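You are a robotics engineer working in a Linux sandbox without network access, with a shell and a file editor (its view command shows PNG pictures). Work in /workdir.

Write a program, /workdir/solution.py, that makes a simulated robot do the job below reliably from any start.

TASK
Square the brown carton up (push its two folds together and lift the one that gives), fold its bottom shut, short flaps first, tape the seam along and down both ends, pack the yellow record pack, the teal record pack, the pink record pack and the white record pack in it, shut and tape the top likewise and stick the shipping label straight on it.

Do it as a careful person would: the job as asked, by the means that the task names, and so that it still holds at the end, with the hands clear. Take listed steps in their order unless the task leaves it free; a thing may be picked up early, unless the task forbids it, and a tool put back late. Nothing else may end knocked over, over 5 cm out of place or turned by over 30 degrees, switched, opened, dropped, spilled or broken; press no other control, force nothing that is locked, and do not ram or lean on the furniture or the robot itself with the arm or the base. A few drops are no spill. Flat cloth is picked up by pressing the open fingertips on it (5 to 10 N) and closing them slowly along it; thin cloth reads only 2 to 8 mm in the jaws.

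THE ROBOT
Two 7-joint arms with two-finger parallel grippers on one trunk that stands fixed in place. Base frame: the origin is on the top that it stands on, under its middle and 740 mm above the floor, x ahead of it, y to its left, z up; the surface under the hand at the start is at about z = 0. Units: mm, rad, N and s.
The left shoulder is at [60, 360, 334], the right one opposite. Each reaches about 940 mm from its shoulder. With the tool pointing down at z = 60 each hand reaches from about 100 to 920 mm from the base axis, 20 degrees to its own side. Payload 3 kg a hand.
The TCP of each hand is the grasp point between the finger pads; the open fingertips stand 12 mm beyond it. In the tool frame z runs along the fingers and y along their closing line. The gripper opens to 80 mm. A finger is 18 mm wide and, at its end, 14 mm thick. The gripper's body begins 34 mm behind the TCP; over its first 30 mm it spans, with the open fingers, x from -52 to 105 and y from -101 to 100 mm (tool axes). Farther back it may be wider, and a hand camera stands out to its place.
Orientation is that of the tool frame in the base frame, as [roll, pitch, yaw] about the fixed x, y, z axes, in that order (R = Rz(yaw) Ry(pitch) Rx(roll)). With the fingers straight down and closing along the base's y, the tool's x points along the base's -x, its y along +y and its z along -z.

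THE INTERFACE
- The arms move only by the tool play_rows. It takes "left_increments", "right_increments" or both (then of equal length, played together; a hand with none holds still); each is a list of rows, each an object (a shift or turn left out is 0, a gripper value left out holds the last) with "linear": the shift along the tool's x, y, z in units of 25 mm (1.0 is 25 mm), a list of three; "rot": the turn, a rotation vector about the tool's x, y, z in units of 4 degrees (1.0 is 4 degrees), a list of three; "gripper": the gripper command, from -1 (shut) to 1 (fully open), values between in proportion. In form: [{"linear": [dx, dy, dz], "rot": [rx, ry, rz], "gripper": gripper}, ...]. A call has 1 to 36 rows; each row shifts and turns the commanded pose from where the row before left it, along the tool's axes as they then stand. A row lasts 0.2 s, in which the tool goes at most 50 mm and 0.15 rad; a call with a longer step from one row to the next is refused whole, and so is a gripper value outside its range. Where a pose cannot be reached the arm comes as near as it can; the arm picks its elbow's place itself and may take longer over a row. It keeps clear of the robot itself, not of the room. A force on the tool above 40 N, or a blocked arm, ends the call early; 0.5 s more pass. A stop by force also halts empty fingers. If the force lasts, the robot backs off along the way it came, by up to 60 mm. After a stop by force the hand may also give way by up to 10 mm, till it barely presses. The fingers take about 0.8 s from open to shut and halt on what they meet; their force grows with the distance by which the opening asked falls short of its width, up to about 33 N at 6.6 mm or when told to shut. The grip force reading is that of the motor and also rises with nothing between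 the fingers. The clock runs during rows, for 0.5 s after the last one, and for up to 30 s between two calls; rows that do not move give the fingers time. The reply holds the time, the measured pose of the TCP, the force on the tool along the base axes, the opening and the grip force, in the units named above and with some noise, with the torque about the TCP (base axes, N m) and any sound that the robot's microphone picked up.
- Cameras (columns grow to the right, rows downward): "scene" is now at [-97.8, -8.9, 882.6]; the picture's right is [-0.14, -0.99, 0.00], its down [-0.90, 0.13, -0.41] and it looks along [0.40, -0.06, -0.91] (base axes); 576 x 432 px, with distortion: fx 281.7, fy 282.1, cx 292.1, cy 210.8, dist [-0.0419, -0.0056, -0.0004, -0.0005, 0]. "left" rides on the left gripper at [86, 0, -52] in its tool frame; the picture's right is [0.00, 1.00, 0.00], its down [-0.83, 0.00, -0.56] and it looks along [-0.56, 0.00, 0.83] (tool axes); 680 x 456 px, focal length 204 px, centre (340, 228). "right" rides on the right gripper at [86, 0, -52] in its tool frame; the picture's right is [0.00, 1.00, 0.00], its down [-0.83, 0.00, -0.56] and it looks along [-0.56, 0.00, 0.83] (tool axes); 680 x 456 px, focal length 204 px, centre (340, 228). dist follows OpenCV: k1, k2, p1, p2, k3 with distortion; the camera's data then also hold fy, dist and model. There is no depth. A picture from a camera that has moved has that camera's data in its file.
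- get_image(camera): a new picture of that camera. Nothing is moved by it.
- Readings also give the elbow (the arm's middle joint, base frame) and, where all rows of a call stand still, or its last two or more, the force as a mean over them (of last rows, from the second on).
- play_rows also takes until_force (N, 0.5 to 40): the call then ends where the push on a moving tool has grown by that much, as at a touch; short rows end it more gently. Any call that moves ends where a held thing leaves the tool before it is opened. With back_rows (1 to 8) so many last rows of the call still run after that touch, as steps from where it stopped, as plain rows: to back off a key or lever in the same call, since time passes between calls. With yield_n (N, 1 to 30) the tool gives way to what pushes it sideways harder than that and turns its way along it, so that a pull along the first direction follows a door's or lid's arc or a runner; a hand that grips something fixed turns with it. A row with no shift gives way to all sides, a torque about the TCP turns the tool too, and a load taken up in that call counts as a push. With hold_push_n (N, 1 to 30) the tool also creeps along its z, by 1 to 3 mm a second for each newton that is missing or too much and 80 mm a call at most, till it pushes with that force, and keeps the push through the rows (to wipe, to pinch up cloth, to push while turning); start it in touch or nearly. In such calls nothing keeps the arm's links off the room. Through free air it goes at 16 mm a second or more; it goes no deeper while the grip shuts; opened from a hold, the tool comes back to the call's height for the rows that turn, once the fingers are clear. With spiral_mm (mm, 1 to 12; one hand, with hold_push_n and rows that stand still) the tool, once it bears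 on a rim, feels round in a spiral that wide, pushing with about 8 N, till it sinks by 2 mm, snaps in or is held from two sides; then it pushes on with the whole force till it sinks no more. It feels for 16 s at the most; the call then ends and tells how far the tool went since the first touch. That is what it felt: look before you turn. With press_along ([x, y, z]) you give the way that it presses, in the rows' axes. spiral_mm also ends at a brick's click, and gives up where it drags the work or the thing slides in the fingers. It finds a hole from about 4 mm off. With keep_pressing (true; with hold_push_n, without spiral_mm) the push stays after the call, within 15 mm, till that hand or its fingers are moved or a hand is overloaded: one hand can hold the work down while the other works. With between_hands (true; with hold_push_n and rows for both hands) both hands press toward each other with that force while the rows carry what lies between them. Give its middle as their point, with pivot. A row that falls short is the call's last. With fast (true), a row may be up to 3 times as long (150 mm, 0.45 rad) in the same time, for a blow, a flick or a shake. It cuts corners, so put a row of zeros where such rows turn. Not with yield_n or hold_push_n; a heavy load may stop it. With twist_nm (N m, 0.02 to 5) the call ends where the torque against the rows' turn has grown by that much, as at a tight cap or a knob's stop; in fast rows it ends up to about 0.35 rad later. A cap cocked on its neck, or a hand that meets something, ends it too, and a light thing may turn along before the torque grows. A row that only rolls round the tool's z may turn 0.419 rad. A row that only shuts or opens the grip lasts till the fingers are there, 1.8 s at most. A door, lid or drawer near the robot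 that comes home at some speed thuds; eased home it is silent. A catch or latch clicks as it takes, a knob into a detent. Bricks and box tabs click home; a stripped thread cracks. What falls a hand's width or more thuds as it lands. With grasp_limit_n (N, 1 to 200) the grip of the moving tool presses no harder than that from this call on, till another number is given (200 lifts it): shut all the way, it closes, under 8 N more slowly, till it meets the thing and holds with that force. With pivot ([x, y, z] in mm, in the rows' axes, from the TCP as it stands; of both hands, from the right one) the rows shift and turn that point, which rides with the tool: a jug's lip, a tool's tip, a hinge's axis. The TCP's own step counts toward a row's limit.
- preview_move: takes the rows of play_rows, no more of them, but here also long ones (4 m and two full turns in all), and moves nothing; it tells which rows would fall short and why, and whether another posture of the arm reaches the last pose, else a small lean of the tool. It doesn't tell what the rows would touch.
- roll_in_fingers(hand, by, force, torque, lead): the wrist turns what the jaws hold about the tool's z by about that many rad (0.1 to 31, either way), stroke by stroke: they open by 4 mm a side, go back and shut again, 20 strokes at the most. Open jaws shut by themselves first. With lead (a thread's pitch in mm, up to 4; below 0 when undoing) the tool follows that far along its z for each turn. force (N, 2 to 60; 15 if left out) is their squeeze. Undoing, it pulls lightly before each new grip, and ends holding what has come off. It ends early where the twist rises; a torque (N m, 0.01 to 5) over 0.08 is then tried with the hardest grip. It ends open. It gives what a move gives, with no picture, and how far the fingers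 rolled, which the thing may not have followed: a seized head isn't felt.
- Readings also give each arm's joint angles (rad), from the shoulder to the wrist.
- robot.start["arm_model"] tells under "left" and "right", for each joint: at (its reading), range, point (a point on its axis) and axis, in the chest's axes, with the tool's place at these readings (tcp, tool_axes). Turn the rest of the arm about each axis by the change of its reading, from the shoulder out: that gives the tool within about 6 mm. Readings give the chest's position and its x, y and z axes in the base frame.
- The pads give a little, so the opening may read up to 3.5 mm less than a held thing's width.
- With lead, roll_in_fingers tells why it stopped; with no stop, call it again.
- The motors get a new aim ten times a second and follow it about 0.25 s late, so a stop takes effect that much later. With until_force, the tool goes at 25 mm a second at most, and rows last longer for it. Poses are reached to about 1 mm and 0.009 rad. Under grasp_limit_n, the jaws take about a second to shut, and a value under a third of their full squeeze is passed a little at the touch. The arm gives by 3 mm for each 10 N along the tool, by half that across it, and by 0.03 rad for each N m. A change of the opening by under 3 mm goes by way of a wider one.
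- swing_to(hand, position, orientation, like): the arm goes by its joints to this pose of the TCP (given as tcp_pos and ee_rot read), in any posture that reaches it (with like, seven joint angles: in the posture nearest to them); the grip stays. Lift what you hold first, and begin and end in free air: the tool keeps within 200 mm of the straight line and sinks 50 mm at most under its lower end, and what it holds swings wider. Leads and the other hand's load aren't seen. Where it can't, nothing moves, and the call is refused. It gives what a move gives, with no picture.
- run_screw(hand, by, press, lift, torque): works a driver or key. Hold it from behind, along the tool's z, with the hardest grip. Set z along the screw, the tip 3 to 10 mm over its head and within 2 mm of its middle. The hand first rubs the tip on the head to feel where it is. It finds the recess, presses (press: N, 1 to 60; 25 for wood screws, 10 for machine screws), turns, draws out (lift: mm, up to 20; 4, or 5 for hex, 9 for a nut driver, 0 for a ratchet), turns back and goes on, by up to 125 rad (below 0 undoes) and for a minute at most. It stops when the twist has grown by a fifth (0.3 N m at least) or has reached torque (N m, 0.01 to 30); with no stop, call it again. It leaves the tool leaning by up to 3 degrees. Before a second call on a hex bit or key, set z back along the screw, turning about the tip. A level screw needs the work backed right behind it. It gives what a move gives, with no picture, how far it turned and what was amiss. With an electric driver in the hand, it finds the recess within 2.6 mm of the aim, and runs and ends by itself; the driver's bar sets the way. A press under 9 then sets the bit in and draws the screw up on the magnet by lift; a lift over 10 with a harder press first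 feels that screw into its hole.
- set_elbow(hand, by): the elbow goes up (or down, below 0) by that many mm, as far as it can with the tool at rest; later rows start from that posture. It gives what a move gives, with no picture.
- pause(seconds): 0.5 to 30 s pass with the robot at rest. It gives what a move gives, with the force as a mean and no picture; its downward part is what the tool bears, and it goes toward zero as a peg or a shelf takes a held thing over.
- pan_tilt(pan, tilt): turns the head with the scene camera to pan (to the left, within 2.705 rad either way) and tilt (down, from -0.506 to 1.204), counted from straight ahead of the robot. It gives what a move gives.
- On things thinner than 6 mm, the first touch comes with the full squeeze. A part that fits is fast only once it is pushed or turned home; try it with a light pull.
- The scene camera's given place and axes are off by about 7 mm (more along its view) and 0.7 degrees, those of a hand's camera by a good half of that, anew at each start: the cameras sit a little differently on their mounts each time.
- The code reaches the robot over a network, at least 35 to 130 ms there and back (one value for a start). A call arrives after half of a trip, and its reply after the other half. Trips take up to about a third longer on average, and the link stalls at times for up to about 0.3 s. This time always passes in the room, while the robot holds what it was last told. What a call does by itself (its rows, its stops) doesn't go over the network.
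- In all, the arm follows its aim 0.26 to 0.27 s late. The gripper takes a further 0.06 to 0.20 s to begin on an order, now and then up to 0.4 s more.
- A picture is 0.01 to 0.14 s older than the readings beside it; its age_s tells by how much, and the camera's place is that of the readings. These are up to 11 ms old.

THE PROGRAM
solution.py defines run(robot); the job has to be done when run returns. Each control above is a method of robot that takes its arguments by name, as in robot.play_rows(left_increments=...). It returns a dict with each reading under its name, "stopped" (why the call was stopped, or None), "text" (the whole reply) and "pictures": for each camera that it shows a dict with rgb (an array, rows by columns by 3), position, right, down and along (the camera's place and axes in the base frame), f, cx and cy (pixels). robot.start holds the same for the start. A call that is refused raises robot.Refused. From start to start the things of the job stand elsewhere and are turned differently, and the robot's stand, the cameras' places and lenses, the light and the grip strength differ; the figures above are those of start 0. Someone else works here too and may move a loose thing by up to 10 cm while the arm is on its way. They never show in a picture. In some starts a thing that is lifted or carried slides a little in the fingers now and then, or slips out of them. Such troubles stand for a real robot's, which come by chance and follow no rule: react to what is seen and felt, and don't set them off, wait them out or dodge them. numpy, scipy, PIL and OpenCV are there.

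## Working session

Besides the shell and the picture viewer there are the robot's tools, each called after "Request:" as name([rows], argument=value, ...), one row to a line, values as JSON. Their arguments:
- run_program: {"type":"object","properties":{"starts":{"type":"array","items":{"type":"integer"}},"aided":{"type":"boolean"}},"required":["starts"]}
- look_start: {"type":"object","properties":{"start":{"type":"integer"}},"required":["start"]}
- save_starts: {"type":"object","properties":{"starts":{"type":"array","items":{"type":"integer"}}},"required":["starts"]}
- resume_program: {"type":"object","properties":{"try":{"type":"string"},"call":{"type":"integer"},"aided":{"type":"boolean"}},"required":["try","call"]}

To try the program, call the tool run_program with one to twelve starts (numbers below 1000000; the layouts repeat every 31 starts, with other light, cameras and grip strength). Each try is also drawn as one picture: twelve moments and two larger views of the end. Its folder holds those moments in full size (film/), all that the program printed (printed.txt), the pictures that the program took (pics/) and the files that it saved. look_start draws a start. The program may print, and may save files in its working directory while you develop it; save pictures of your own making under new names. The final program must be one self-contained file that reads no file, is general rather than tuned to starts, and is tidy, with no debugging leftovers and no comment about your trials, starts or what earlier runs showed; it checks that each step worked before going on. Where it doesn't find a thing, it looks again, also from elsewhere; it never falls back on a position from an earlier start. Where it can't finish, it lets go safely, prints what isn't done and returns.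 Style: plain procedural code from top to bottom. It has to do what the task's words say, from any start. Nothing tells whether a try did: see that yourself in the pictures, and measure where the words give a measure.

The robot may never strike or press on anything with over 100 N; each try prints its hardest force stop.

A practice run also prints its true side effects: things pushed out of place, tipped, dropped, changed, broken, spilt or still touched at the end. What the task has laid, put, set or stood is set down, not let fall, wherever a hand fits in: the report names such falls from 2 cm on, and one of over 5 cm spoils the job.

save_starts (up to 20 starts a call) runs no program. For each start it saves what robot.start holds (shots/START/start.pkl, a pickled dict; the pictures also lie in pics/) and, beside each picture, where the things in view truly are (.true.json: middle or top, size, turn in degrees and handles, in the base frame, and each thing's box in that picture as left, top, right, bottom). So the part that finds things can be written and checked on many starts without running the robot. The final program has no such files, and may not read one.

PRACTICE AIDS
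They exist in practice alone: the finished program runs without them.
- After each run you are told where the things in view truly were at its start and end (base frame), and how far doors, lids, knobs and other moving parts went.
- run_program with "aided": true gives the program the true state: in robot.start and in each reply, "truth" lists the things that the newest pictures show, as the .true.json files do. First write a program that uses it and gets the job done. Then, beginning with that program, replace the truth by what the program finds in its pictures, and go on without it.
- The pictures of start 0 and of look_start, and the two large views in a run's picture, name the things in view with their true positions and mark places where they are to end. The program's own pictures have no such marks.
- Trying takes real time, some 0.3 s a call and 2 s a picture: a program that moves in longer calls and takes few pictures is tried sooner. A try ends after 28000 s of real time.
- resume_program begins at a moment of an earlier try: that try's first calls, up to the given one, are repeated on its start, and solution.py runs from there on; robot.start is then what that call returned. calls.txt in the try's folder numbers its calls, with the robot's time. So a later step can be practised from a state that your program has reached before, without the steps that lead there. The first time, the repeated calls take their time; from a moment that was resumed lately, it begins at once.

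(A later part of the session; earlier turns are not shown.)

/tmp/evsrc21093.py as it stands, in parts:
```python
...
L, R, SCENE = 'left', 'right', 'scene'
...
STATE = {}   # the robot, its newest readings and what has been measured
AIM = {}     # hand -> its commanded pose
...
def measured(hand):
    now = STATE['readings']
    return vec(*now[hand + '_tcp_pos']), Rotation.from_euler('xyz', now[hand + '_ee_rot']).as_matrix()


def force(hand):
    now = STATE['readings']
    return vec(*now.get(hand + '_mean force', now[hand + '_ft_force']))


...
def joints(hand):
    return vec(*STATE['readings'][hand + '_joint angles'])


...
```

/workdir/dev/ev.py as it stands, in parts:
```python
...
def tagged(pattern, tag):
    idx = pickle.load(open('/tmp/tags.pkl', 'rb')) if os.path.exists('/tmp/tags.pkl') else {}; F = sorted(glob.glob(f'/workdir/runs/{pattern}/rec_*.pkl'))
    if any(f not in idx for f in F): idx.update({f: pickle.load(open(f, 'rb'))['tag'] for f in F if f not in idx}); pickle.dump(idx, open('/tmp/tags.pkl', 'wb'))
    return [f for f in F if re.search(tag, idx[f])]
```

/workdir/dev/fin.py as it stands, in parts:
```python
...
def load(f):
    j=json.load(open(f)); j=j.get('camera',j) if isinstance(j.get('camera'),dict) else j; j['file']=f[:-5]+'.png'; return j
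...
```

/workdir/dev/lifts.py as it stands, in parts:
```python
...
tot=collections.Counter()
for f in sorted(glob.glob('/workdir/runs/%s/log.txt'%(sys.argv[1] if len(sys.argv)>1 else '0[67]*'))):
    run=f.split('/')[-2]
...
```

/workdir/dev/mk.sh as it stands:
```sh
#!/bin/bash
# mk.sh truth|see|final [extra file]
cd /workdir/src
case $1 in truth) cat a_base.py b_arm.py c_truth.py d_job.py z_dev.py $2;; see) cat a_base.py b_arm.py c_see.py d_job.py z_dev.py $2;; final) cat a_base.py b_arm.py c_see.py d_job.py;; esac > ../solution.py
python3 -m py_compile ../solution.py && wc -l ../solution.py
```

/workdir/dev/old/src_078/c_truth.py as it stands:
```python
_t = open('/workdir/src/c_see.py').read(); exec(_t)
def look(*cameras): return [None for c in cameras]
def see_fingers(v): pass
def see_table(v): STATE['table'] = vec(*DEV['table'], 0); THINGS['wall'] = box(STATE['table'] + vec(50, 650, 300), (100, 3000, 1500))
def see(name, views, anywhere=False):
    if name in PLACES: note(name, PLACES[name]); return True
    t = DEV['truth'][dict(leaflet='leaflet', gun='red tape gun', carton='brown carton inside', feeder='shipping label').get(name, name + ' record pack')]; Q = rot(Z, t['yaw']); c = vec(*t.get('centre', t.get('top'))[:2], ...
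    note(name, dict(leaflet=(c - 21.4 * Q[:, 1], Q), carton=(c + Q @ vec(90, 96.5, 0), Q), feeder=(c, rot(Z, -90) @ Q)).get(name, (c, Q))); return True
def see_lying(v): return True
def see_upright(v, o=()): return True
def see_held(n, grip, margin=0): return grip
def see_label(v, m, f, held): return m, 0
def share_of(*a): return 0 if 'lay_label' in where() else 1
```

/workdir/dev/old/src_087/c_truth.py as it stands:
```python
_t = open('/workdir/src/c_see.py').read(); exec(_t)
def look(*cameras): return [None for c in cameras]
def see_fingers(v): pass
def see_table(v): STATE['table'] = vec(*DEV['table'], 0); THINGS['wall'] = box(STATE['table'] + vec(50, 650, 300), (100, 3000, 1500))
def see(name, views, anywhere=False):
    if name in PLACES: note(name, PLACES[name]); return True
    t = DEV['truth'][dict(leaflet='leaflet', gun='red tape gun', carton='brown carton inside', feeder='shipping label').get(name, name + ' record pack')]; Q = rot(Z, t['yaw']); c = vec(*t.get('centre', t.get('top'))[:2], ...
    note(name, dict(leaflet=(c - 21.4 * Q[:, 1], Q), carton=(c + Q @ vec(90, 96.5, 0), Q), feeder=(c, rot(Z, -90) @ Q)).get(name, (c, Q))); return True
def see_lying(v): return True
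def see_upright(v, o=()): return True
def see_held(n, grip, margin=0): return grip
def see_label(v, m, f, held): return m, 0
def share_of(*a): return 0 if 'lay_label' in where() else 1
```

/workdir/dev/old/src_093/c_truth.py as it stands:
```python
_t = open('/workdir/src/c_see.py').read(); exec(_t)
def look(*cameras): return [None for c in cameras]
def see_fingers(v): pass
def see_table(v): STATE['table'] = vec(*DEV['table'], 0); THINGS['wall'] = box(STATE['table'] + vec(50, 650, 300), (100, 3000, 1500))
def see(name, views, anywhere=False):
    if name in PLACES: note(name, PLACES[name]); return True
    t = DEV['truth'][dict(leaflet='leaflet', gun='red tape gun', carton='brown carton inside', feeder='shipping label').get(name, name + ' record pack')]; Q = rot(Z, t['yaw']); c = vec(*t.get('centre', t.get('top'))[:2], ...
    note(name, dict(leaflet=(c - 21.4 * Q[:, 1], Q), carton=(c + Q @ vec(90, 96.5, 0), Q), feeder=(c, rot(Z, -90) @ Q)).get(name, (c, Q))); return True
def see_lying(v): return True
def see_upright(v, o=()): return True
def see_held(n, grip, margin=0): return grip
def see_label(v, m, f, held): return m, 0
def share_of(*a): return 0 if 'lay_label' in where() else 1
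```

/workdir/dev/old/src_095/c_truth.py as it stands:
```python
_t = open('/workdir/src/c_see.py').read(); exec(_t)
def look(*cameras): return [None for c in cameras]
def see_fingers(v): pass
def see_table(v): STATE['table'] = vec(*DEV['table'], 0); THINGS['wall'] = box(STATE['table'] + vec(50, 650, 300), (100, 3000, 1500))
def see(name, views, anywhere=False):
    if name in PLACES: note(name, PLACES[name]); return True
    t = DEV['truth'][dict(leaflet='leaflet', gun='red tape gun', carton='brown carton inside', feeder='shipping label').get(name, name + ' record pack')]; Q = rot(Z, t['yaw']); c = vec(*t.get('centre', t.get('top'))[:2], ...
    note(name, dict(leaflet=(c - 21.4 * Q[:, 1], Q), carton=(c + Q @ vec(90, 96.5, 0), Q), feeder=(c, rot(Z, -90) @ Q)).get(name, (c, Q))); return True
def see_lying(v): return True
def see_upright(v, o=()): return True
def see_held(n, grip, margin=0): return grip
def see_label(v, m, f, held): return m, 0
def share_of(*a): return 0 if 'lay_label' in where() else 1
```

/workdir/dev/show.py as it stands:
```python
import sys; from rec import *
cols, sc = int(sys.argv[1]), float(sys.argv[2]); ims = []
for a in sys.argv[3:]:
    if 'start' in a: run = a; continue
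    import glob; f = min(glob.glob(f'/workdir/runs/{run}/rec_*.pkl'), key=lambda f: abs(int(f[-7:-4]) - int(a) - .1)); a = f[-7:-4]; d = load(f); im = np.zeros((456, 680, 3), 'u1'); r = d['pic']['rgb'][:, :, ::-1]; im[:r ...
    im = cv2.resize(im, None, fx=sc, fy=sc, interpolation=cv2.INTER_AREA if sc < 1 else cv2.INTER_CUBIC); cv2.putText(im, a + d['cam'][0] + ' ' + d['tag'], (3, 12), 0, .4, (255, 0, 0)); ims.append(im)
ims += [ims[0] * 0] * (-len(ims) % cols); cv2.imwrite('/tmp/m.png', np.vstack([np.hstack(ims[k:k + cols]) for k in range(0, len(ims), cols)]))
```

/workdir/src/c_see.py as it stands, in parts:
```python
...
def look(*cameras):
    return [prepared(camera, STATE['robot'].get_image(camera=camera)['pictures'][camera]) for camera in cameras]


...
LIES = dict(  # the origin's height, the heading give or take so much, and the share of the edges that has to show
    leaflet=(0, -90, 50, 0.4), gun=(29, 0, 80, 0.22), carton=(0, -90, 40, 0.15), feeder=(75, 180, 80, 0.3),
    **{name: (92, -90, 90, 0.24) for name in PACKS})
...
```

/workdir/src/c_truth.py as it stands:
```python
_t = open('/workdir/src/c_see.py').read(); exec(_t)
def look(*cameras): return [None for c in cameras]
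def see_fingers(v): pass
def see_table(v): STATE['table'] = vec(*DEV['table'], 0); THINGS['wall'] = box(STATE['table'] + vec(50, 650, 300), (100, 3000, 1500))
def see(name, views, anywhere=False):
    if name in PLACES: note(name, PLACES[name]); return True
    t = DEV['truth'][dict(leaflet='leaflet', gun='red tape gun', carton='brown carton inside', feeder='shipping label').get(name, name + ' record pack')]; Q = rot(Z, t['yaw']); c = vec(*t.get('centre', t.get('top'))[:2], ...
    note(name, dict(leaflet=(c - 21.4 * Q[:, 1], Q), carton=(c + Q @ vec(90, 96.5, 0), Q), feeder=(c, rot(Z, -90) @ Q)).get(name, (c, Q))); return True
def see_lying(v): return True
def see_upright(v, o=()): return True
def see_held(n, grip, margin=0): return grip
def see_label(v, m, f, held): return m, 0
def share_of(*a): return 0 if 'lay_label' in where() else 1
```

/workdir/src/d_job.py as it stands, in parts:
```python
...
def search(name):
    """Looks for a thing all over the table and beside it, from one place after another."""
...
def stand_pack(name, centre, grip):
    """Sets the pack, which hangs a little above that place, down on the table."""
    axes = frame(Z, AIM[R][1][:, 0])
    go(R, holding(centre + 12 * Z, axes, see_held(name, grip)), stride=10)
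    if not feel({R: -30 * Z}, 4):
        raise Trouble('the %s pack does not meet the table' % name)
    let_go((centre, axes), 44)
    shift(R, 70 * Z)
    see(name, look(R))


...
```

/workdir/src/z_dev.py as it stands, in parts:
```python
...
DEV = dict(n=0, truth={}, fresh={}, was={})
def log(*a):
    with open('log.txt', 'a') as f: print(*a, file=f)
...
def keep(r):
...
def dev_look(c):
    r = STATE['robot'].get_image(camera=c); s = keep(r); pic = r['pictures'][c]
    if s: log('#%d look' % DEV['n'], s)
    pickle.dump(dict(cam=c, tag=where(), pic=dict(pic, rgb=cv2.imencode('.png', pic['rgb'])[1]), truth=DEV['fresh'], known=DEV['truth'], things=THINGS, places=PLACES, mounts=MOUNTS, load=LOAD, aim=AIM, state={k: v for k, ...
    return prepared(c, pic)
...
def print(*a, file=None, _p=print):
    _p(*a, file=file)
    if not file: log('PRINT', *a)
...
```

View /tmp/m1.png

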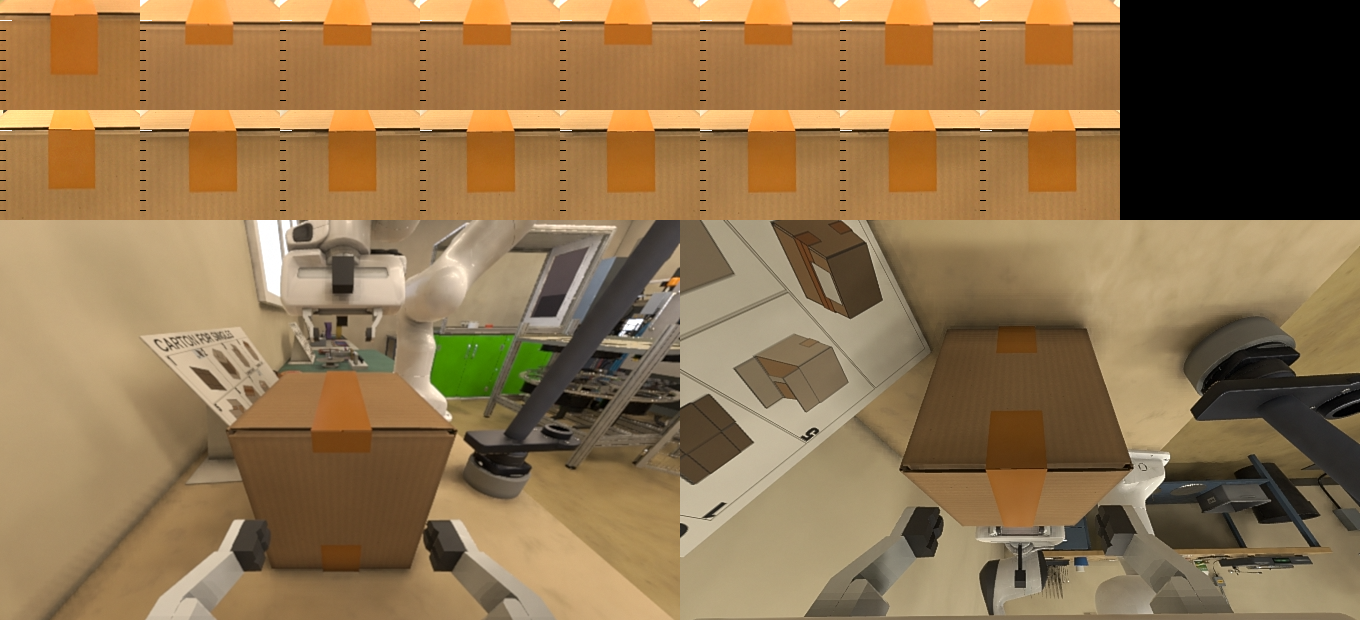

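```bash
cd /workdir/dev; cat > _t.py <<'E'
import glob,re
for f in sorted(glob.glob('/workdir/runs/093*/log.txt')):
    Ls=[l for l in open(f) if 'attempt/tape' in l and l.startswith('#') and 'taped' not in l]
    out=[];on=False;cur=[]
    for i,l in enumerate(Ls):
        m=re.search(r'r\((-?\d+),(-?\d+),(-?\d+)\) F\((-?\d+),(-?\d+),(-?\d+)\) w(\d+)',l)
        if not m: continue
        x,y,z,fx,fy,fz,w=map(int,m.groups())
        if 'take_gun' in l: on=True; cur=[]; k=0; continue
        if not on: continue
        if 'roll_on' in l: k=1
        elif k: on=False; print(f[-16:-8],' '.join(cur)); continue
        cur.append('%s%d,%d:%d/%d w%d%s'%('' if k else '~',y,z,fy,fz,w,'R' if 'rip' in l else ''))
E
python3 _t.py; grep -m3 "rip" ../runs/093_start218/log.txt | cut -c1-220
```

```text
start137 ~218,424:0/-4 w22 ~207,423:0/-4 w22 192,423:4/-4 w22R 190,437:4/-4 w22 188,451:4/-4 w23R 186,465:4/-5 w23R 185,479:4/-4 w23
start137 ~216,335:0/-5 w22 ~204,334:0/-5 w22 191,334:4/-4 w22 189,348:4/-4 w22 187,362:3/-4 w22R 183,377:4/-4 w22R 182,390:5/-5 w23
start143 ~222,425:0/-5 w22 ~211,424:0/-4 w22 197,424:4/-4 w22R 195,438:4/-4 w22 193,452:4/-5 w23R 192,465:4/-5 w22 190,480:4/-3 w22R
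start143 ~217,335:0/-4 w22 ~206,335:1/-4 w22 192,335:4/-4 w22 189,350:4/-4 w22R 188,364:4/-4 w22R 186,377:4/-5 w22R 183,391:5/-4 w23
start144 ~221,423:0/-4 w22 ~209,424:0/-4 w22 196,425:3/-4 w22 194,425:4/-4 w22R 192,438:4/-4 w22 190,452:4/-4 w22R 188,466:4/-4 w22R 186,479:5/-4 w23
start144 ~220,335:0/-4 w22 ~206,334:0/-4 w22 192,335:3/-4 w22 189,349:4/-4 w22R 187,363:4/-4 w22R 184,376:4/-5 w23R 184,391:4/-5 w23
start161 ~222,424:0/-5 w22 ~211,425:0/-4 w22 197,425:3/-4 w22 194,425:4/-4 w22R 192,439:4/-4 w22 190,452:4/-4 w23R 189,466:5/-4 w23R 187,480:4/-5 w23
start161 ~217,335:0/-5 w22 ~205,334:0/-4 w22 192,334:3/-4 w22 189,349:4/-4 w22R 187,363:4/-5 w23R 184,378:4/-4 w22R 182,391:4/-4 w23
start210 ~222,425:0/-5 w22 ~211,425:0/-3 w22 196,427:4/-5 w22R 195,441:5/-4 w22 194,455:4/-4 w22R 193,468:6/-4 w22R 191,483:6/-4 w22
start210 ~219,336:0/-5 w22 ~206,335:0/-4 w22 192,336:4/-4 w22 191,350:5/-4 w22R 189,364:6/-5 w22R 189,378:6/-4 w22R 188,393:6/-3 w22
start211 ~222,425:0/-4 w22 ~211,424:0/-4 w22 197,424:4/-5 w22R 195,438:4/-4 w22 194,452:4/-5 w22R 192,466:5/-5 w22R 190,481:5/-4 w22
start211 ~217,336:0/-4 w22 ~205,336:0/-3 w22 191,336:4/-4 w22R 188,350:5/-4 w22 186,364:5/-4 w22R 186,379:5/-4 w22R 185,392:5/-4 w22
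start217 ~223,422:0/-5 w22 ~210,425:-1/-4 w22 197,425:3/-5 w22R 194,425:4/-4 w22 192,439:5/-4 w22 191,452:5/-4 w22R 189,466:5/-4 w23R 188,480:5/-5 w23
start217 ~224,334:0/-5 w22 ~212,337:1/-4 w22 197,338:4/-4 w22R 195,352:4/-5 w22 193,366:5/-4 w22R 192,380:5/-5 w22R 190,394:5/-4 w22
start218 ~224,424:0/-5 w22 ~211,422:0/-4 w22 199,422:4/-4 w22 197,436:4/-4 w22R 194,450:5/-5 w22R 194,464:5/-5 w22R 193,479:5/-4 w22
start218 ~217,334:0/-5 w22 ~205,334:0/-4 w22 192,335:3/-4 w22 188,350:5/-4 w22R 188,364:5/-4 w22R 187,377:5/-5 w22R 186,391:5/-5 w22
start224 ~221,424:0/-5 w22 ~208,424:0/-4 w22 194,424:4/-4 w22R 193,438:5/-4 w22 193,452:5/-4 w22R 192,465:5/-5 w22R 192,480:4/-3 w22
start224 ~217,335:0/-4 w22 ~206,335:0/-5 w22 192,336:3/-4 w22 190,350:5/-4 w22R 188,364:5/-5 w22R 188,378:6/-5 w22R 188,393:5/-3 w22
start226 ~224,425:0/-4 w22 ~212,425:0/-3 w22 198,426:4/-5 w22R 195,439:5/-4 w22 195,452:5/-4 w22R 194,466:5/-4 w22R 193,480:5/-3 w22
start226 ~217,335:0/-4 w22 ~205,336:-1/-3 w22 192,335:4/-5 w22R 189,350:5/-4 w22 189,362:5/-4 w22R 188,377:5/-5 w22R 187,391:5/-4 w22
start230 ~221,425:0/-4 w22 ~208,424:-1/-4 w22 196,423:3/-5 w22R 193,438:5/-4 w22 192,451:5/-5 w22R 192,466:5/-5 w22R 192,479:5/-4 w22
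start230 ~218,335:0/-5 w22 ~204,336:0/-3 w22 191,335:4/-4 w22R 189,349:5/-4 w22 189,363:6/-5 w22R 187,377:6/-4 w22R 187,392:6/-3 w22
start235 ~222,423:0/-4 w22 ~211,420:0/-4 w22 198,422:3/-4 w22 195,434:5/-4 w22R 194,448:5/-4 w22R 193,463:5/-4 w22R 193,477:5/-3 w22
start235 ~215,333:0/-5 w22 ~203,335:0/-4 w22 191,334:4/-4 w22 190,349:5/-4 w22R 188,362:6/-5 w22R 187,376:6/-4 w22R 188,392:5/-3 w22
#240 463 attempt/tape/roll_on r(334,197,436) F(1,4,-4) w22   {'heard': 'rip'}
#241 465 attempt/tape/roll_on r(332,194,450) F(1,5,-5) w22   {'heard': 'rip'}
#242 467 attempt/tape/roll_on r(333,194,464) F(0,5,-5) w22   {'heard': 'rip'}
```

```bash
cd /workdir/dev; cat > _t.py <<'E'
import cv2,numpy as np
d='/workdir/runs/095_start314/pics/'
def im(n): 
    a=np.zeros((400,680,3),'u1'); b=cv2.imread(d+n+'.png')[:400]; a[:b.shape[0],:b.shape[1]]=b; return cv2.resize(a,None,fx=.72,fy=.72,interpolation=cv2.INTER_AREA)
cv2.imwrite('/tmp/m.png',np.vstack([np.hstack([im('%d_%s'%(k+i,c)) for i,c in enumerate(('left','right','scene'))]) for k in (128,142)]))
E
python3 _t.py
```

```text
[ WARN:0@0.014] global loadsave.cpp:275 findDecoder imread_('/workdir/runs/095_start314/pics/128_left.png'): can't open/read file: check file path/integrity
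Traceback (most recent call last):
  File "/workdir/dev/_t.py", line 5, in <module>
    cv2.imwrite('/tmp/m.png',np.vstack([np.hstack([im('%d_%s'%(k+i,c)) for i,c in enumerate(('left','right','scene'))]) for k in (128,142)]))
                                                   ~~^^^^^^^^^^^^^^^^^
  File "/workdir/dev/_t.py", line 4, in im
    a=np.zeros((400,680,3),'u1'); b=cv2.imread(d+n+'.png')[:400]; a[:b.shape[0],:b.shape[1]]=b; return cv2.resize(a,None,fx=.72,fy=.72,interpolation=cv2.INTER_AREA)
                                    ~~~~~~~~~~~~~~~~~~~~~~^^^^^^
TypeError: 'NoneType' object is not subscriptable
```

View /tmp/m.png

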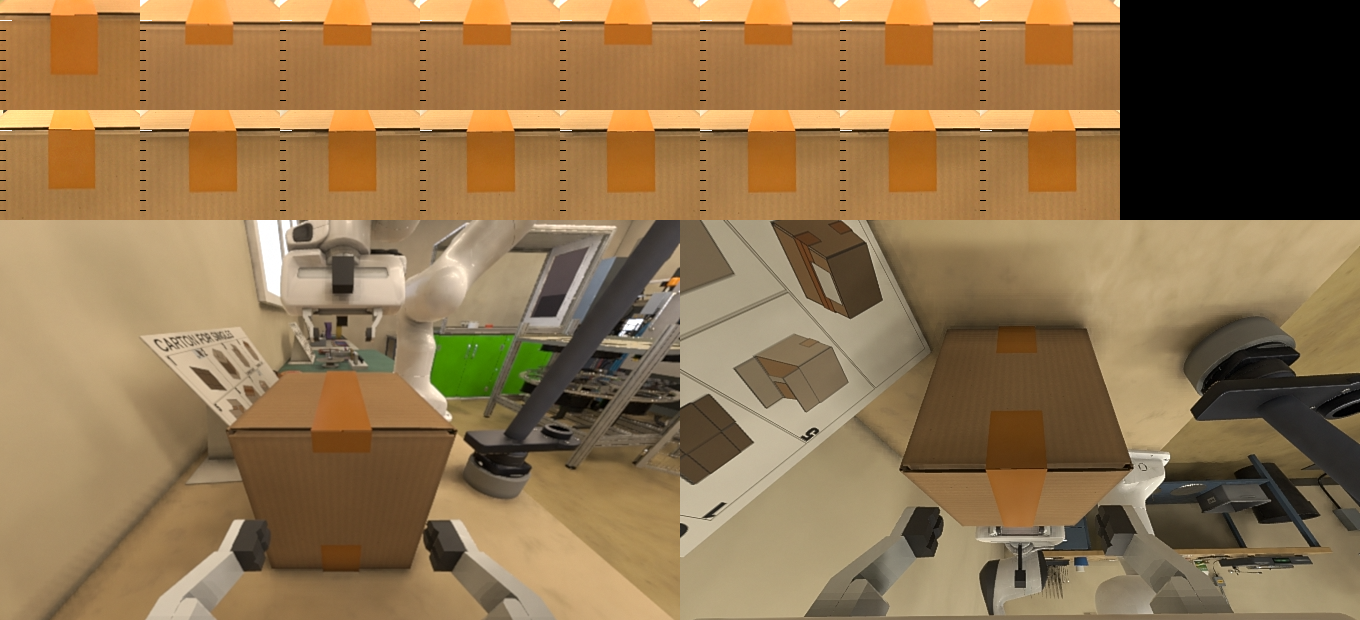

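```bash
cd /workdir/dev; ls ../runs/095_start314/pics | grep png | sed 's/.png//' | awk -F_ '$1>95 && $1<160' | tr '\n' ' '; cat > pv.py <<'E'
"""pv.py RUN cols scale N... : pictures of a run by number"""
import cv2,numpy as np,sys,glob
run,cols,sc=sys.argv[1],int(sys.argv[2]),float(sys.argv[3])
def im(n):
    f=glob.glob('/workdir/runs/%s/pics/%03d_*.png'%(run,int(n)))[0]; a=np.zeros((400,680,3),'u1'); b=cv2.imread(f)[:400]; a[:b.shape[0],:b.shape[1]]=b
    a=cv2.resize(a,None,fx=sc,fy=sc,interpolation=cv2.INTER_AREA); cv2.putText(a,f.split('/')[-1],(2,12),0,.4,(255,0,0)); return a
I=[im(n) for n in sys.argv[4:]]; I+=[I[0]*0]*(-len(I)%cols)
cv2.imwrite('/tmp/m.png',np.vstack([np.hstack(I[k:k+cols]) for k in range(0,len(I),cols)]))
E
python3 pv.py 095_start314 3 0.72 129 130 131 143 144 145
```

```text
096_right 102_right 108_right 110_right 116_right 122_right 123_scene 129_left 130_scene 143_scene 152_left 153_right 154_scene Traceback (most recent call last):
  File "/workdir/dev/pv.py", line 7, in <module>
    I=[im(n) for n in sys.argv[4:]]; I+=[I[0]*0]*(-len(I)%cols)
       ~~^^^
  File "/workdir/dev/pv.py", line 5, in im
    f=glob.glob('/workdir/runs/%s/pics/%03d_*.png'%(run,int(n)))[0]; a=np.zeros((400,680,3),'u1'); b=cv2.imread(f)[:400]; a[:b.shape[0],:b.shape[1]]=b
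      ~~~~~~~~~~~~~~~~~~~~~~~~~~~~~~~~~~~~~~~~~~~~~~~~~~~~~~~~~~^^^
IndexError: list index out of range
```

```bash
cd /workdir/dev; ls ../runs/095_start314/pics | grep png | sed 's/.png//' | awk -F_ '$1>=160 && $1<200' | tr '\n' ' '; echo; awk '$2>195 && $2<240' ../runs/095_start314/calls.txt | tr '\n' ';' | sed 's/ s play_rows/p/g; s/ s get_image/i/g; s/ s swing_to/s/g'; python3 pv.py 095_start314 3 0.72 152 153 154 166 167 168
```

```text
168_left 169_right 170_scene 182_scene 183_scene 193_left 194_right 195_scene 
103 196.4s;104 198.1s;105 200.7s;106 203.2s;107 203.3i;108 203.5i;109 205.0p;110 207.4p;111 208.7p;112 210.5p;113 212.5p;114 214.6p;115 216.6p;116 220.2p;117 221.5p;118 223.9s;119 225.5s;120 225.6i;121 228.4s;122 230.2s;123 232.5s;124 235.5s;125 237.1s;126 238.7s;Traceback (most recent call last):
  File "/workdir/dev/pv.py", line 7, in <module>
    I=[im(n) for n in sys.argv[4:]]; I+=[I[0]*0]*(-len(I)%cols)
       ~~^^^
  File "/workdir/dev/pv.py", line 5, in im
    f=glob.glob('/workdir/runs/%s/pics/%03d_*.png'%(run,int(n)))[0]; a=np.zeros((400,680,3),'u1'); b=cv2.imread(f)[:400]; a[:b.shape[0],:b.shape[1]]=b
      ~~~~~~~~~~~~~~~~~~~~~~~~~~~~~~~~~~~~~~~~~~~~~~~~~~~~~~~~~~^^^
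IndexError: list index out of range
```

View /tmp/m.png

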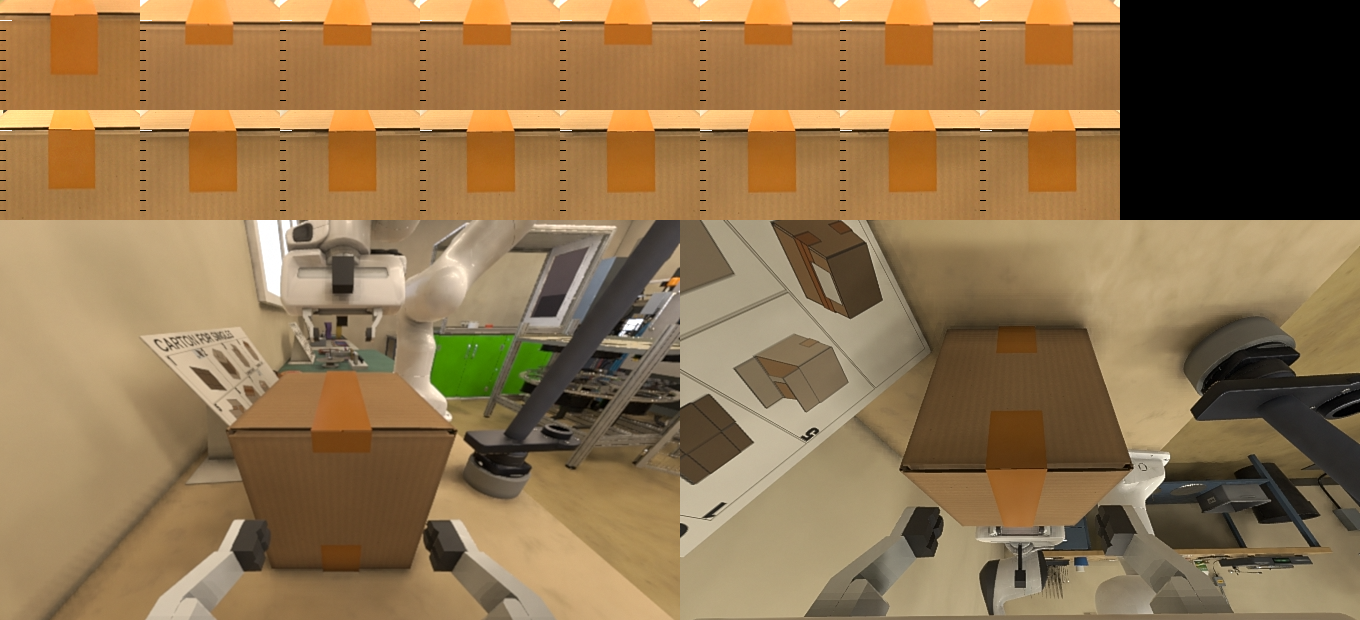

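```bash
cd /workdir/dev; rm /tmp/m.png; python3 pv.py 095_start314 3 0.72 152 153 154 168 169 170
```

```text
(no output)
```

View /tmp/m.png

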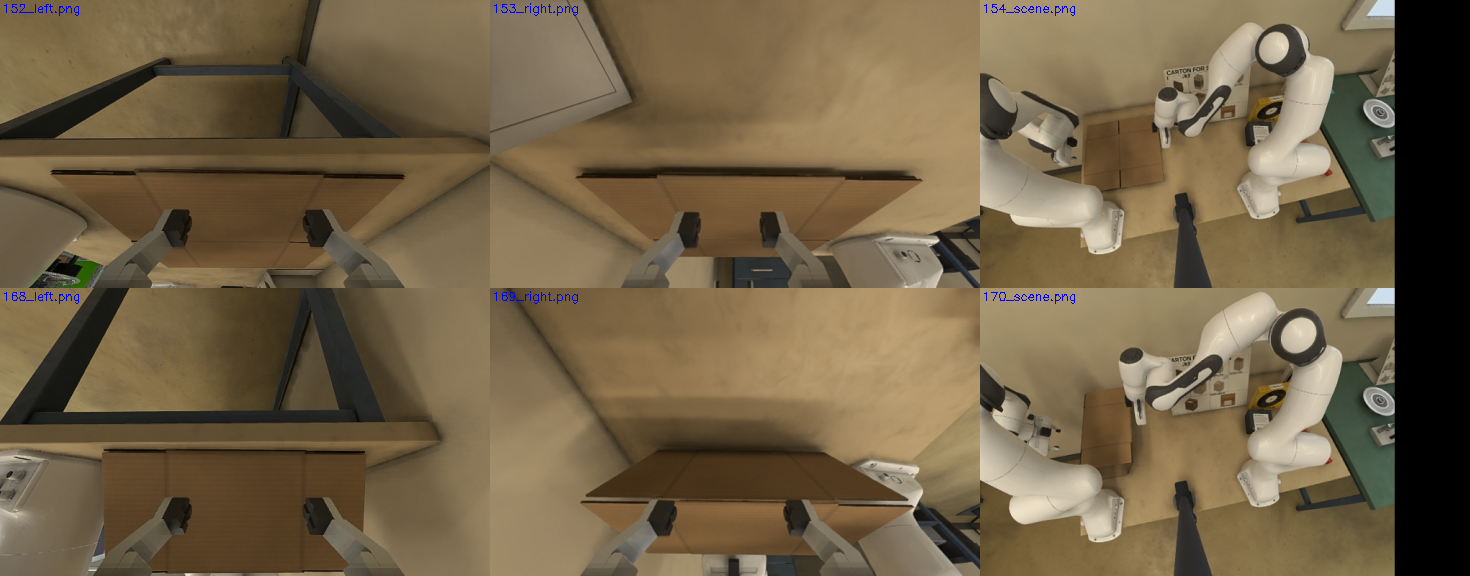

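```bash
cd /workdir/dev; cat > exp_s.py <<'E'

def run(robot):
    log(keep(robot.start)); DEV['n']=0
    STATE.update(robot=robot, readings=robot.start); AIM.update({hand: measured(hand) for hand in (L, R)})
    for h in (L,R): log(h, measured(h)[0], force(h), joints(h))
    look(L,R,SCENE)
    for n,t in DEV['truth'].items():
        if 'wall' in n or n=='brown carton': log(n,t.get('centre'),t.get('yaw'),t.get('tilt'),t.get('now'))
E
./mk.sh see /workdir/dev/exp_s.py; grep -h -A1 -E "attempt/square l.*w80" ../runs/0[89][347]*/log.txt | grep see | awk '{print $NF}' | tr '\n' ' '; echo;  grep -h -E "attempt/square l\([0-9]+,[0-9]+,1[789]" ../runs/0[789]*/log.txt | sed -E 's/.*l\(([0-9]+),([0-9]+),([0-9]+)\) F\(([-0-9,]+)\).*r\(([0-9]+),([0-9]+),([0-9]+)\) F\(([-0-9,]+)\).*/\2 \6 \3 \7 \4/' | awk 'NR%2==0{printf "%d/%d/%d:%s  ",$1-$2,$3,$4,$5}'; echo; grep "attempt/square l" ../runs/094_start218/log.txt | cut -c1-200 | tail -6
```

```text
2352 ../solution.py
5.] 8.] 8.] 8.] 9.] 7.] 8.] 7.] 7.] 7.] 8.] 6.] 8.] 9.] 7.] 10.] 7.] 8.] 7.] 8.] 8.] 7.] 8.] 9.] 8.] 8.] 9.] 8.] 9.] 7.] 9.] 8.] 
188/191/176:0,2,-1  187/190/178:0,2,-1  187/193/177:0,2,-1  187/191/176:0,2,0  188/191/178:0,2,-1  186/192/176:0,2,-1  188/192/177:0,3,0  186/190/176:0,2,0  188/192/177:0,2,-1  188/192/178:0,2,-1  410/17/19:0,18,1  189/193/178:0,2,-1  189/192/177:0,2,0  188/191/178:0,2,-1  187/191/176:0,2,0  187/192/177:0,2,-1  189/192/176:0,2,0  188/192/177:0,2,-1  188/193/178:0,2,-1  188/190/179:1,2,-1  189/192/176:0,2,0  189/192/177:0,2,-1  188/192/178:0,2,-1  188/192/176:0,2,-1  187/191/178:0,2,0  189/191/178:0,2,-1  187/192/177:0,2,-1  187/191/177:0,2,0  188/192/177:0,2,-1  190/192/178:0,2,-1  188/192/178:0,2,-1  188/193/177:0,2,0  188/193/178:0,2,-1  186/192/177:0,2,-1  188/192/176:0,2,0  187/192/178:0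,2,-1  189/192/177:0,2,-1  188/191/178:0,2,-1  189/193/177:0,2,0  410/17/18:1,17,1  188/192/177:0,2,-1  189/191/177:0,2,-1  187/191/178:0,2,0  187/192/177:0,2,-1  187/191/176:0,3,0  188/192/176:0,2,-1  188/191/176:0,2,-1  410/17/18:-1,20,1  188/191/178:0,2,-1  187/192/177:0,2,0  188/192/177:0,2,-1  187/192/177:0,2,-1  188/192/177:0,2,-1  188/192/177:0,2,-1  187/192/177:0,2,-1  186/190/176:0,2,-1  188/192/176:0,2,-1  187/191/178:0,2,-1  186/192/175:0,2,0  188/192/177:0,2,-1  189/192/177:0,2,-1  189/193/177:0,2,-1  187/192/178:0,2,-1  187/192/176:0,2,-1  186/191/177:0,2,-1  411/17/17:-1,17,3  188/192/176:0,2,0  190/192/176:0,2,-1  188/192/178:0,2,-1  188/192/176:0,2,-1  187/193/176:0,2,-1  190/192/178:0,2,-1  188/190/176:0,2,-1  187/191/176:0,2,-1  190/193/177:0,2,0  188/191/177:0,2,-1  410/17/18:1,17,1  186/192/177:0,2,-1  189/192/178:0,2,-1  187/191/176:0,2,-1  187/191/177:0,2,-1  187/193/176:0,2,-1  188/192/178:0,2,-1  188/189/178:0,2,-1  187/191/176:0,2,-1  188/192/177:0,2,-1  189/191/178:0,2,-1  
#155 277 attempt/square l(409,456,36) F(1,15,0) w0 r(403,51,61) F(0,-15,2) w0 bw=158 box(290,331,105 y-91) lw=22 rw=22  
#156 285 attempt/square l(407,350,191) F(0,2,-1) w0 r(404,163,176) F(0,-2,-1) w0 bw=46 box(288,208,136 y-90) lw=134 rw=134  
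#157 287 attempt/square l(407,350,191) F(0,2,-1) w0 r(404,163,176) F(0,-2,-1) w0   
#158 292 attempt/square l(409,458,35) F(1,1,0) w0 r(404,190,191) F(1,0,2) w0 bw=93 box(290,327,106 y-91) lw=87 rw=87  
#159 294 attempt/square l(408,470,27) F(0,0,0) w0 r(404,175,196) F(0,0,0) w0 bw=98 box(290,341,94 y-91) lw=82 rw=82  
#160 295 attempt/square l(409,541,87) F(0,0,0) w80 r(403,116,215) F(1,-1,0) w80   
```

Request:
resume_program(try="095_start314", call=137, aided=true)

```text
start 314: the program ran to its end; ended at 263 s after 3 calls; force stops 0; side effects: ds carton is still touched; ds carton right is still touched; ds carton back is still touched; ds carton left is still touched; picture: runs/096_start314/film.png
truly, at the start (base frame, mm): brown carton middle [199.0, -103.0, 2.0], turned -81.0 degrees; yellow record pack middle [137.0, 183.0, 92.0], turned -95.0 degrees; brown carton inside top [103.0, -119.0, 94.0], turned -81.0 degrees; teal record pack middle [203.0, 141.0, 92.0], turned -96.0 degrees; pink record pack middle [292.0, 175.0, 92.0], turned -77.0 degrees; white record pack middle [425.0, 173.0, 92.0], turned -72.0 degrees; shipping label middle [279.0, -447.0, 75.0], turned -104.0 degrees; leaflet middle [546.0, -234.0, 133.0], turned -92.0 degrees; brown carton back top flap middle [375.0, -256.0, 12.0], turned to 0.0 degrees (shut 90.0, open 0.0)
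truly, at the end (base frame, mm): brown carton middle [370.0, 293.0, 96.0], turned -91.0 degrees; yellow record pack middle [407.0, -531.0, 92.0], turned 90.0 degrees; brown carton inside top [269.0, 217.0, 139.0], turned -91.0 degrees; teal record pack middle [400.0, -750.0, 92.0], turned 90.0 degrees; pink record pack middle [459.0, -749.0, 92.0], turned -90.0 degrees; shipping label middle [279.0, -447.0, 75.0], turned -104.0 degrees; brown carton left wall middle [368.0, 313.0, 273.0], turned to 129.5 degrees (shut 90.0, open 0.0); brown carton right wall middle [366.0, 206.0, 89.0], turned to 129.5 degrees (shut 90.0, open 0.0); brown carton back wall middle [364.0, 226.0, 266.0], turned to 50.5 degrees (shut 90.0, open 0.0); brown carton left top flap middle [513.0, 306.0, 275.0], turned to 0.0 degrees (shut 90.0, open 0.0); brown carton right top flap middle [511.0, 199.0, 91.0], turned to -0.0 degrees (shut 90.0, open 0.0); brown carton back top flap middle [513.0, 219.0, 268.0], turned to 0.0 degrees (shut 90.0, open 0.0); brown carton front top flap middle [519.0, 286.0, 98.0], turned to 0.1 degrees (shut 90.0, open 0.0); brown carton left bottom flap middle [223.0, 319.0, 270.0], turned to 0.0 degrees (shut 90.0, open 0.0); brown carton right bottom flap middle [222.0, 212.0, 86.0], turned to -0.0 degrees (shut 90.0, open 0.0); brown carton front bottom flap middle [221.0, 299.0, 93.0], turned to 0.1 degrees (shut 90.0, open 0.0)
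truly, parts that move: brown carton back top flap turns from 90 (shut) to 0 (open) degrees: 0 at the start, 0 to 0 on the way, 0 at the end; brown carton back wall turns from 90 (shut) to 0 (open) degrees: 178 at the start, 50.5 to 178 on the way, 50.5 at the end; brown carton left top flap turns from 90 (shut) to 0 (open) degrees: 0 at the start, 0 to 0 on the way, 0 at the end; brown carton front top flap turns from 90 (shut) to 0 (open) degrees: 0 at the start, 0 to 0.1 on the way, 0.1 at the end; brown carton left wall turns from 90 (shut) to 0 (open) degrees: 2 at the start, 2 to 129.5 on the way, 129.5 at the end; brown carton back bottom flap turns from 90 (shut) to 0 (open) degrees: 0 at the start, 0 to 0 on the way, 0 at the end; brown carton left bottom flap turns from 90 (shut) to 0 (open) degrees: 0 at the start, 0 to 0 on the way, 0 at the end; brown carton front bottom flap turns from 90 (shut) to 0 (open) degrees: 0 at the start, 0 to 0.1 on the way, 0.1 at the end
```

```bash
cd /workdir/dev; head -4 ../runs/096_start314/log.txt | cut -c1-200; python3 show.py 3 0.72 096_start314 1 2 3
```

```text
bw=50 lw=130
left [389.5 357.9 190.7] [-0.2  2.1 -0.6] [-0.1 -0.2 -0.2  2.8  0.8  1.1 -2.5]
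right [384.8 157.8 176.8] [-0.1 -1.9 -1.1] [-0.1  0.7  0.9  2.2 -1.1 -0.1  0.1]
#2 look rw=130
```

View /tmp/m.png

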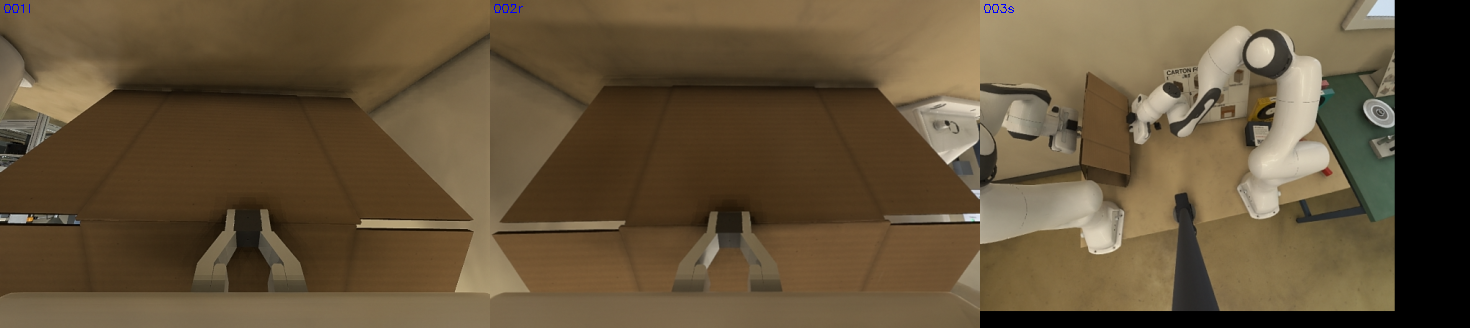

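```bash
cd /workdir/dev; for f in ../runs/0{75,94,81}*/log.txt; do grep "attempt/square l" $f | tail -5 | awk 'NR==2{split($4,a,","); split($7,b,","); printf "%d:",a[2]-b[2]} NR==4{for(i=1;i<=NF;i++) if($i~/^lw=/) printf "%s",substr($i,4); printf " "}'; done; echo; ls ../runs/095_start319/pics | grep png | sed 's/.png//' | awk -F_ '$1<110' | tr '\n' ' '; python3 - <<'E'
import json,glob
for f in sorted(glob.glob('/workdir/runs/095_start319/pics/0[3-9]*.json'))[:16]: print(f[-14:-5],[round(v) for v in json.load(open(f))['position']],end=' ')
E
echo; grep -h "see#.* white" ../runs/0{87,93,94}*/log.txt | grep -o "sh[0-9]*" | cut -c3- | sort -n | head -30 | tr '\n' ' '
```

```text
188:82 186:82 188:81 188:82 189: 189:80 188: 187:83 187:83 189:82 188:81 188: 187:82 187:82 187: 188:82 188: 187:82 188: 189:82 187:81 188: 188:80 188: 187:82 188: 187:82 188:82 
000_left 000_right 000_scene 001_left 002_right 003_scene 009_right 013_right 014_scene 020_right 029_right 035_right 045_right 048_right 065_right 067_right 083_right 085_right 092_right 097_right 104_right 107_right 035_right [170, -670, 198] 045_right [466, 72, 334] 048_right [464, 71, 264] 065_right [465, 72, 335] 067_right [464, 71, 264] 083_right [465, 71, 334] 085_right [464, 73, 264] 092_right [517, -834, 254] 097_right [518, -834, 295] 
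16 17 18 18 18 18 19 19 19 20 20 20 20 21 21 21 21 22 22 22 22 23 23 23 23 23 23 24 24 24 
```

```bash
cd /workdir/dev; cat > _t.py <<'E'
from ev import *
import collections
D=collections.defaultdict(list)
for pat in ('078*','087*','093*','094*'):
    tagged(pat,'x'); idx=pickle.load(open('/tmp/tags.pkl','rb'))
    for lg in glob.glob('/workdir/runs/%s/log.txt'%pat):
        last={}
        for l in open(lg):
            m=re.match(r'\s+see#(\d+) (\w+) .* sh(\d+)',l)
            if m: last[int(m[1]),m[2]]=max(int(m[3]),last.get((int(m[1]),m[2]),0))
        for (n,name),s in last.items():
            tag=idx.get(lg[:-7]+'rec_%03d.pkl'%n,'?').replace('attempt/','')
            if 'see_held' not in tag: D[name,tag[-34:]].append(s)
for k,v in sorted(D.items(),key=lambda kv:min(kv[1])-100*(LIES[kv[0][0]][3] if kv[0][0] in LIES and kv[0][0]!='carton' else .17))[:14]: print(k,len(v),sorted(v)[:7],np.median(v))
E
python3 _t.py; python3 pv.py 095_start319 2 0.8 45 48
```

```text
('table', 'survey') 88 [17, 18, 19, 19, 19, 20, 22] 26.5
('carton', 'shut.again') 105 [20, 24, 28, 29, 29, 29, 29] 34.0
('carton', 'shut') 106 [21, 24, 26, 27, 28, 29, 29] 35.5
('feeder', 'take_label') 86 [34, 35, 36, 37, 39, 40, 41] 47.0
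('white', 'park.white/take_pack') 88 [29, 30, 33, 33, 34, 34, 34] 40.0
('gun', 'put_gun_handy/lay_gun/take_gun') 8 [27, 30, 32, 43, 47, 49, 58] 45.0
('carton', 'square/drag') 225 [23, 24, 24, 24, 24, 25, 25] 33.0
('carton', 'stow.teal') 44 [23, 23, 25, 25, 26, 26, 26] 29.5
('carton', 'square') 89 [24, 26, 26, 27, 28, 28, 28] 33.0
('carton', 'tape') 105 [24, 25, 25, 26, 26, 26, 26] 31.0
('carton', 'stow.yellow') 44 [24, 25, 25, 25, 26, 26, 27] 30.0
('carton', 'check_pack') 176 [24, 25, 25, 25, 25, 26, 26] 31.0
('carton', 'stow.pink') 44 [24, 24, 24, 25, 25, 25, 26] 28.0
('label', 'wipe_label/label_seen') 86 [24, 26, 26, 27, 27, 28, 28] 33.0
```

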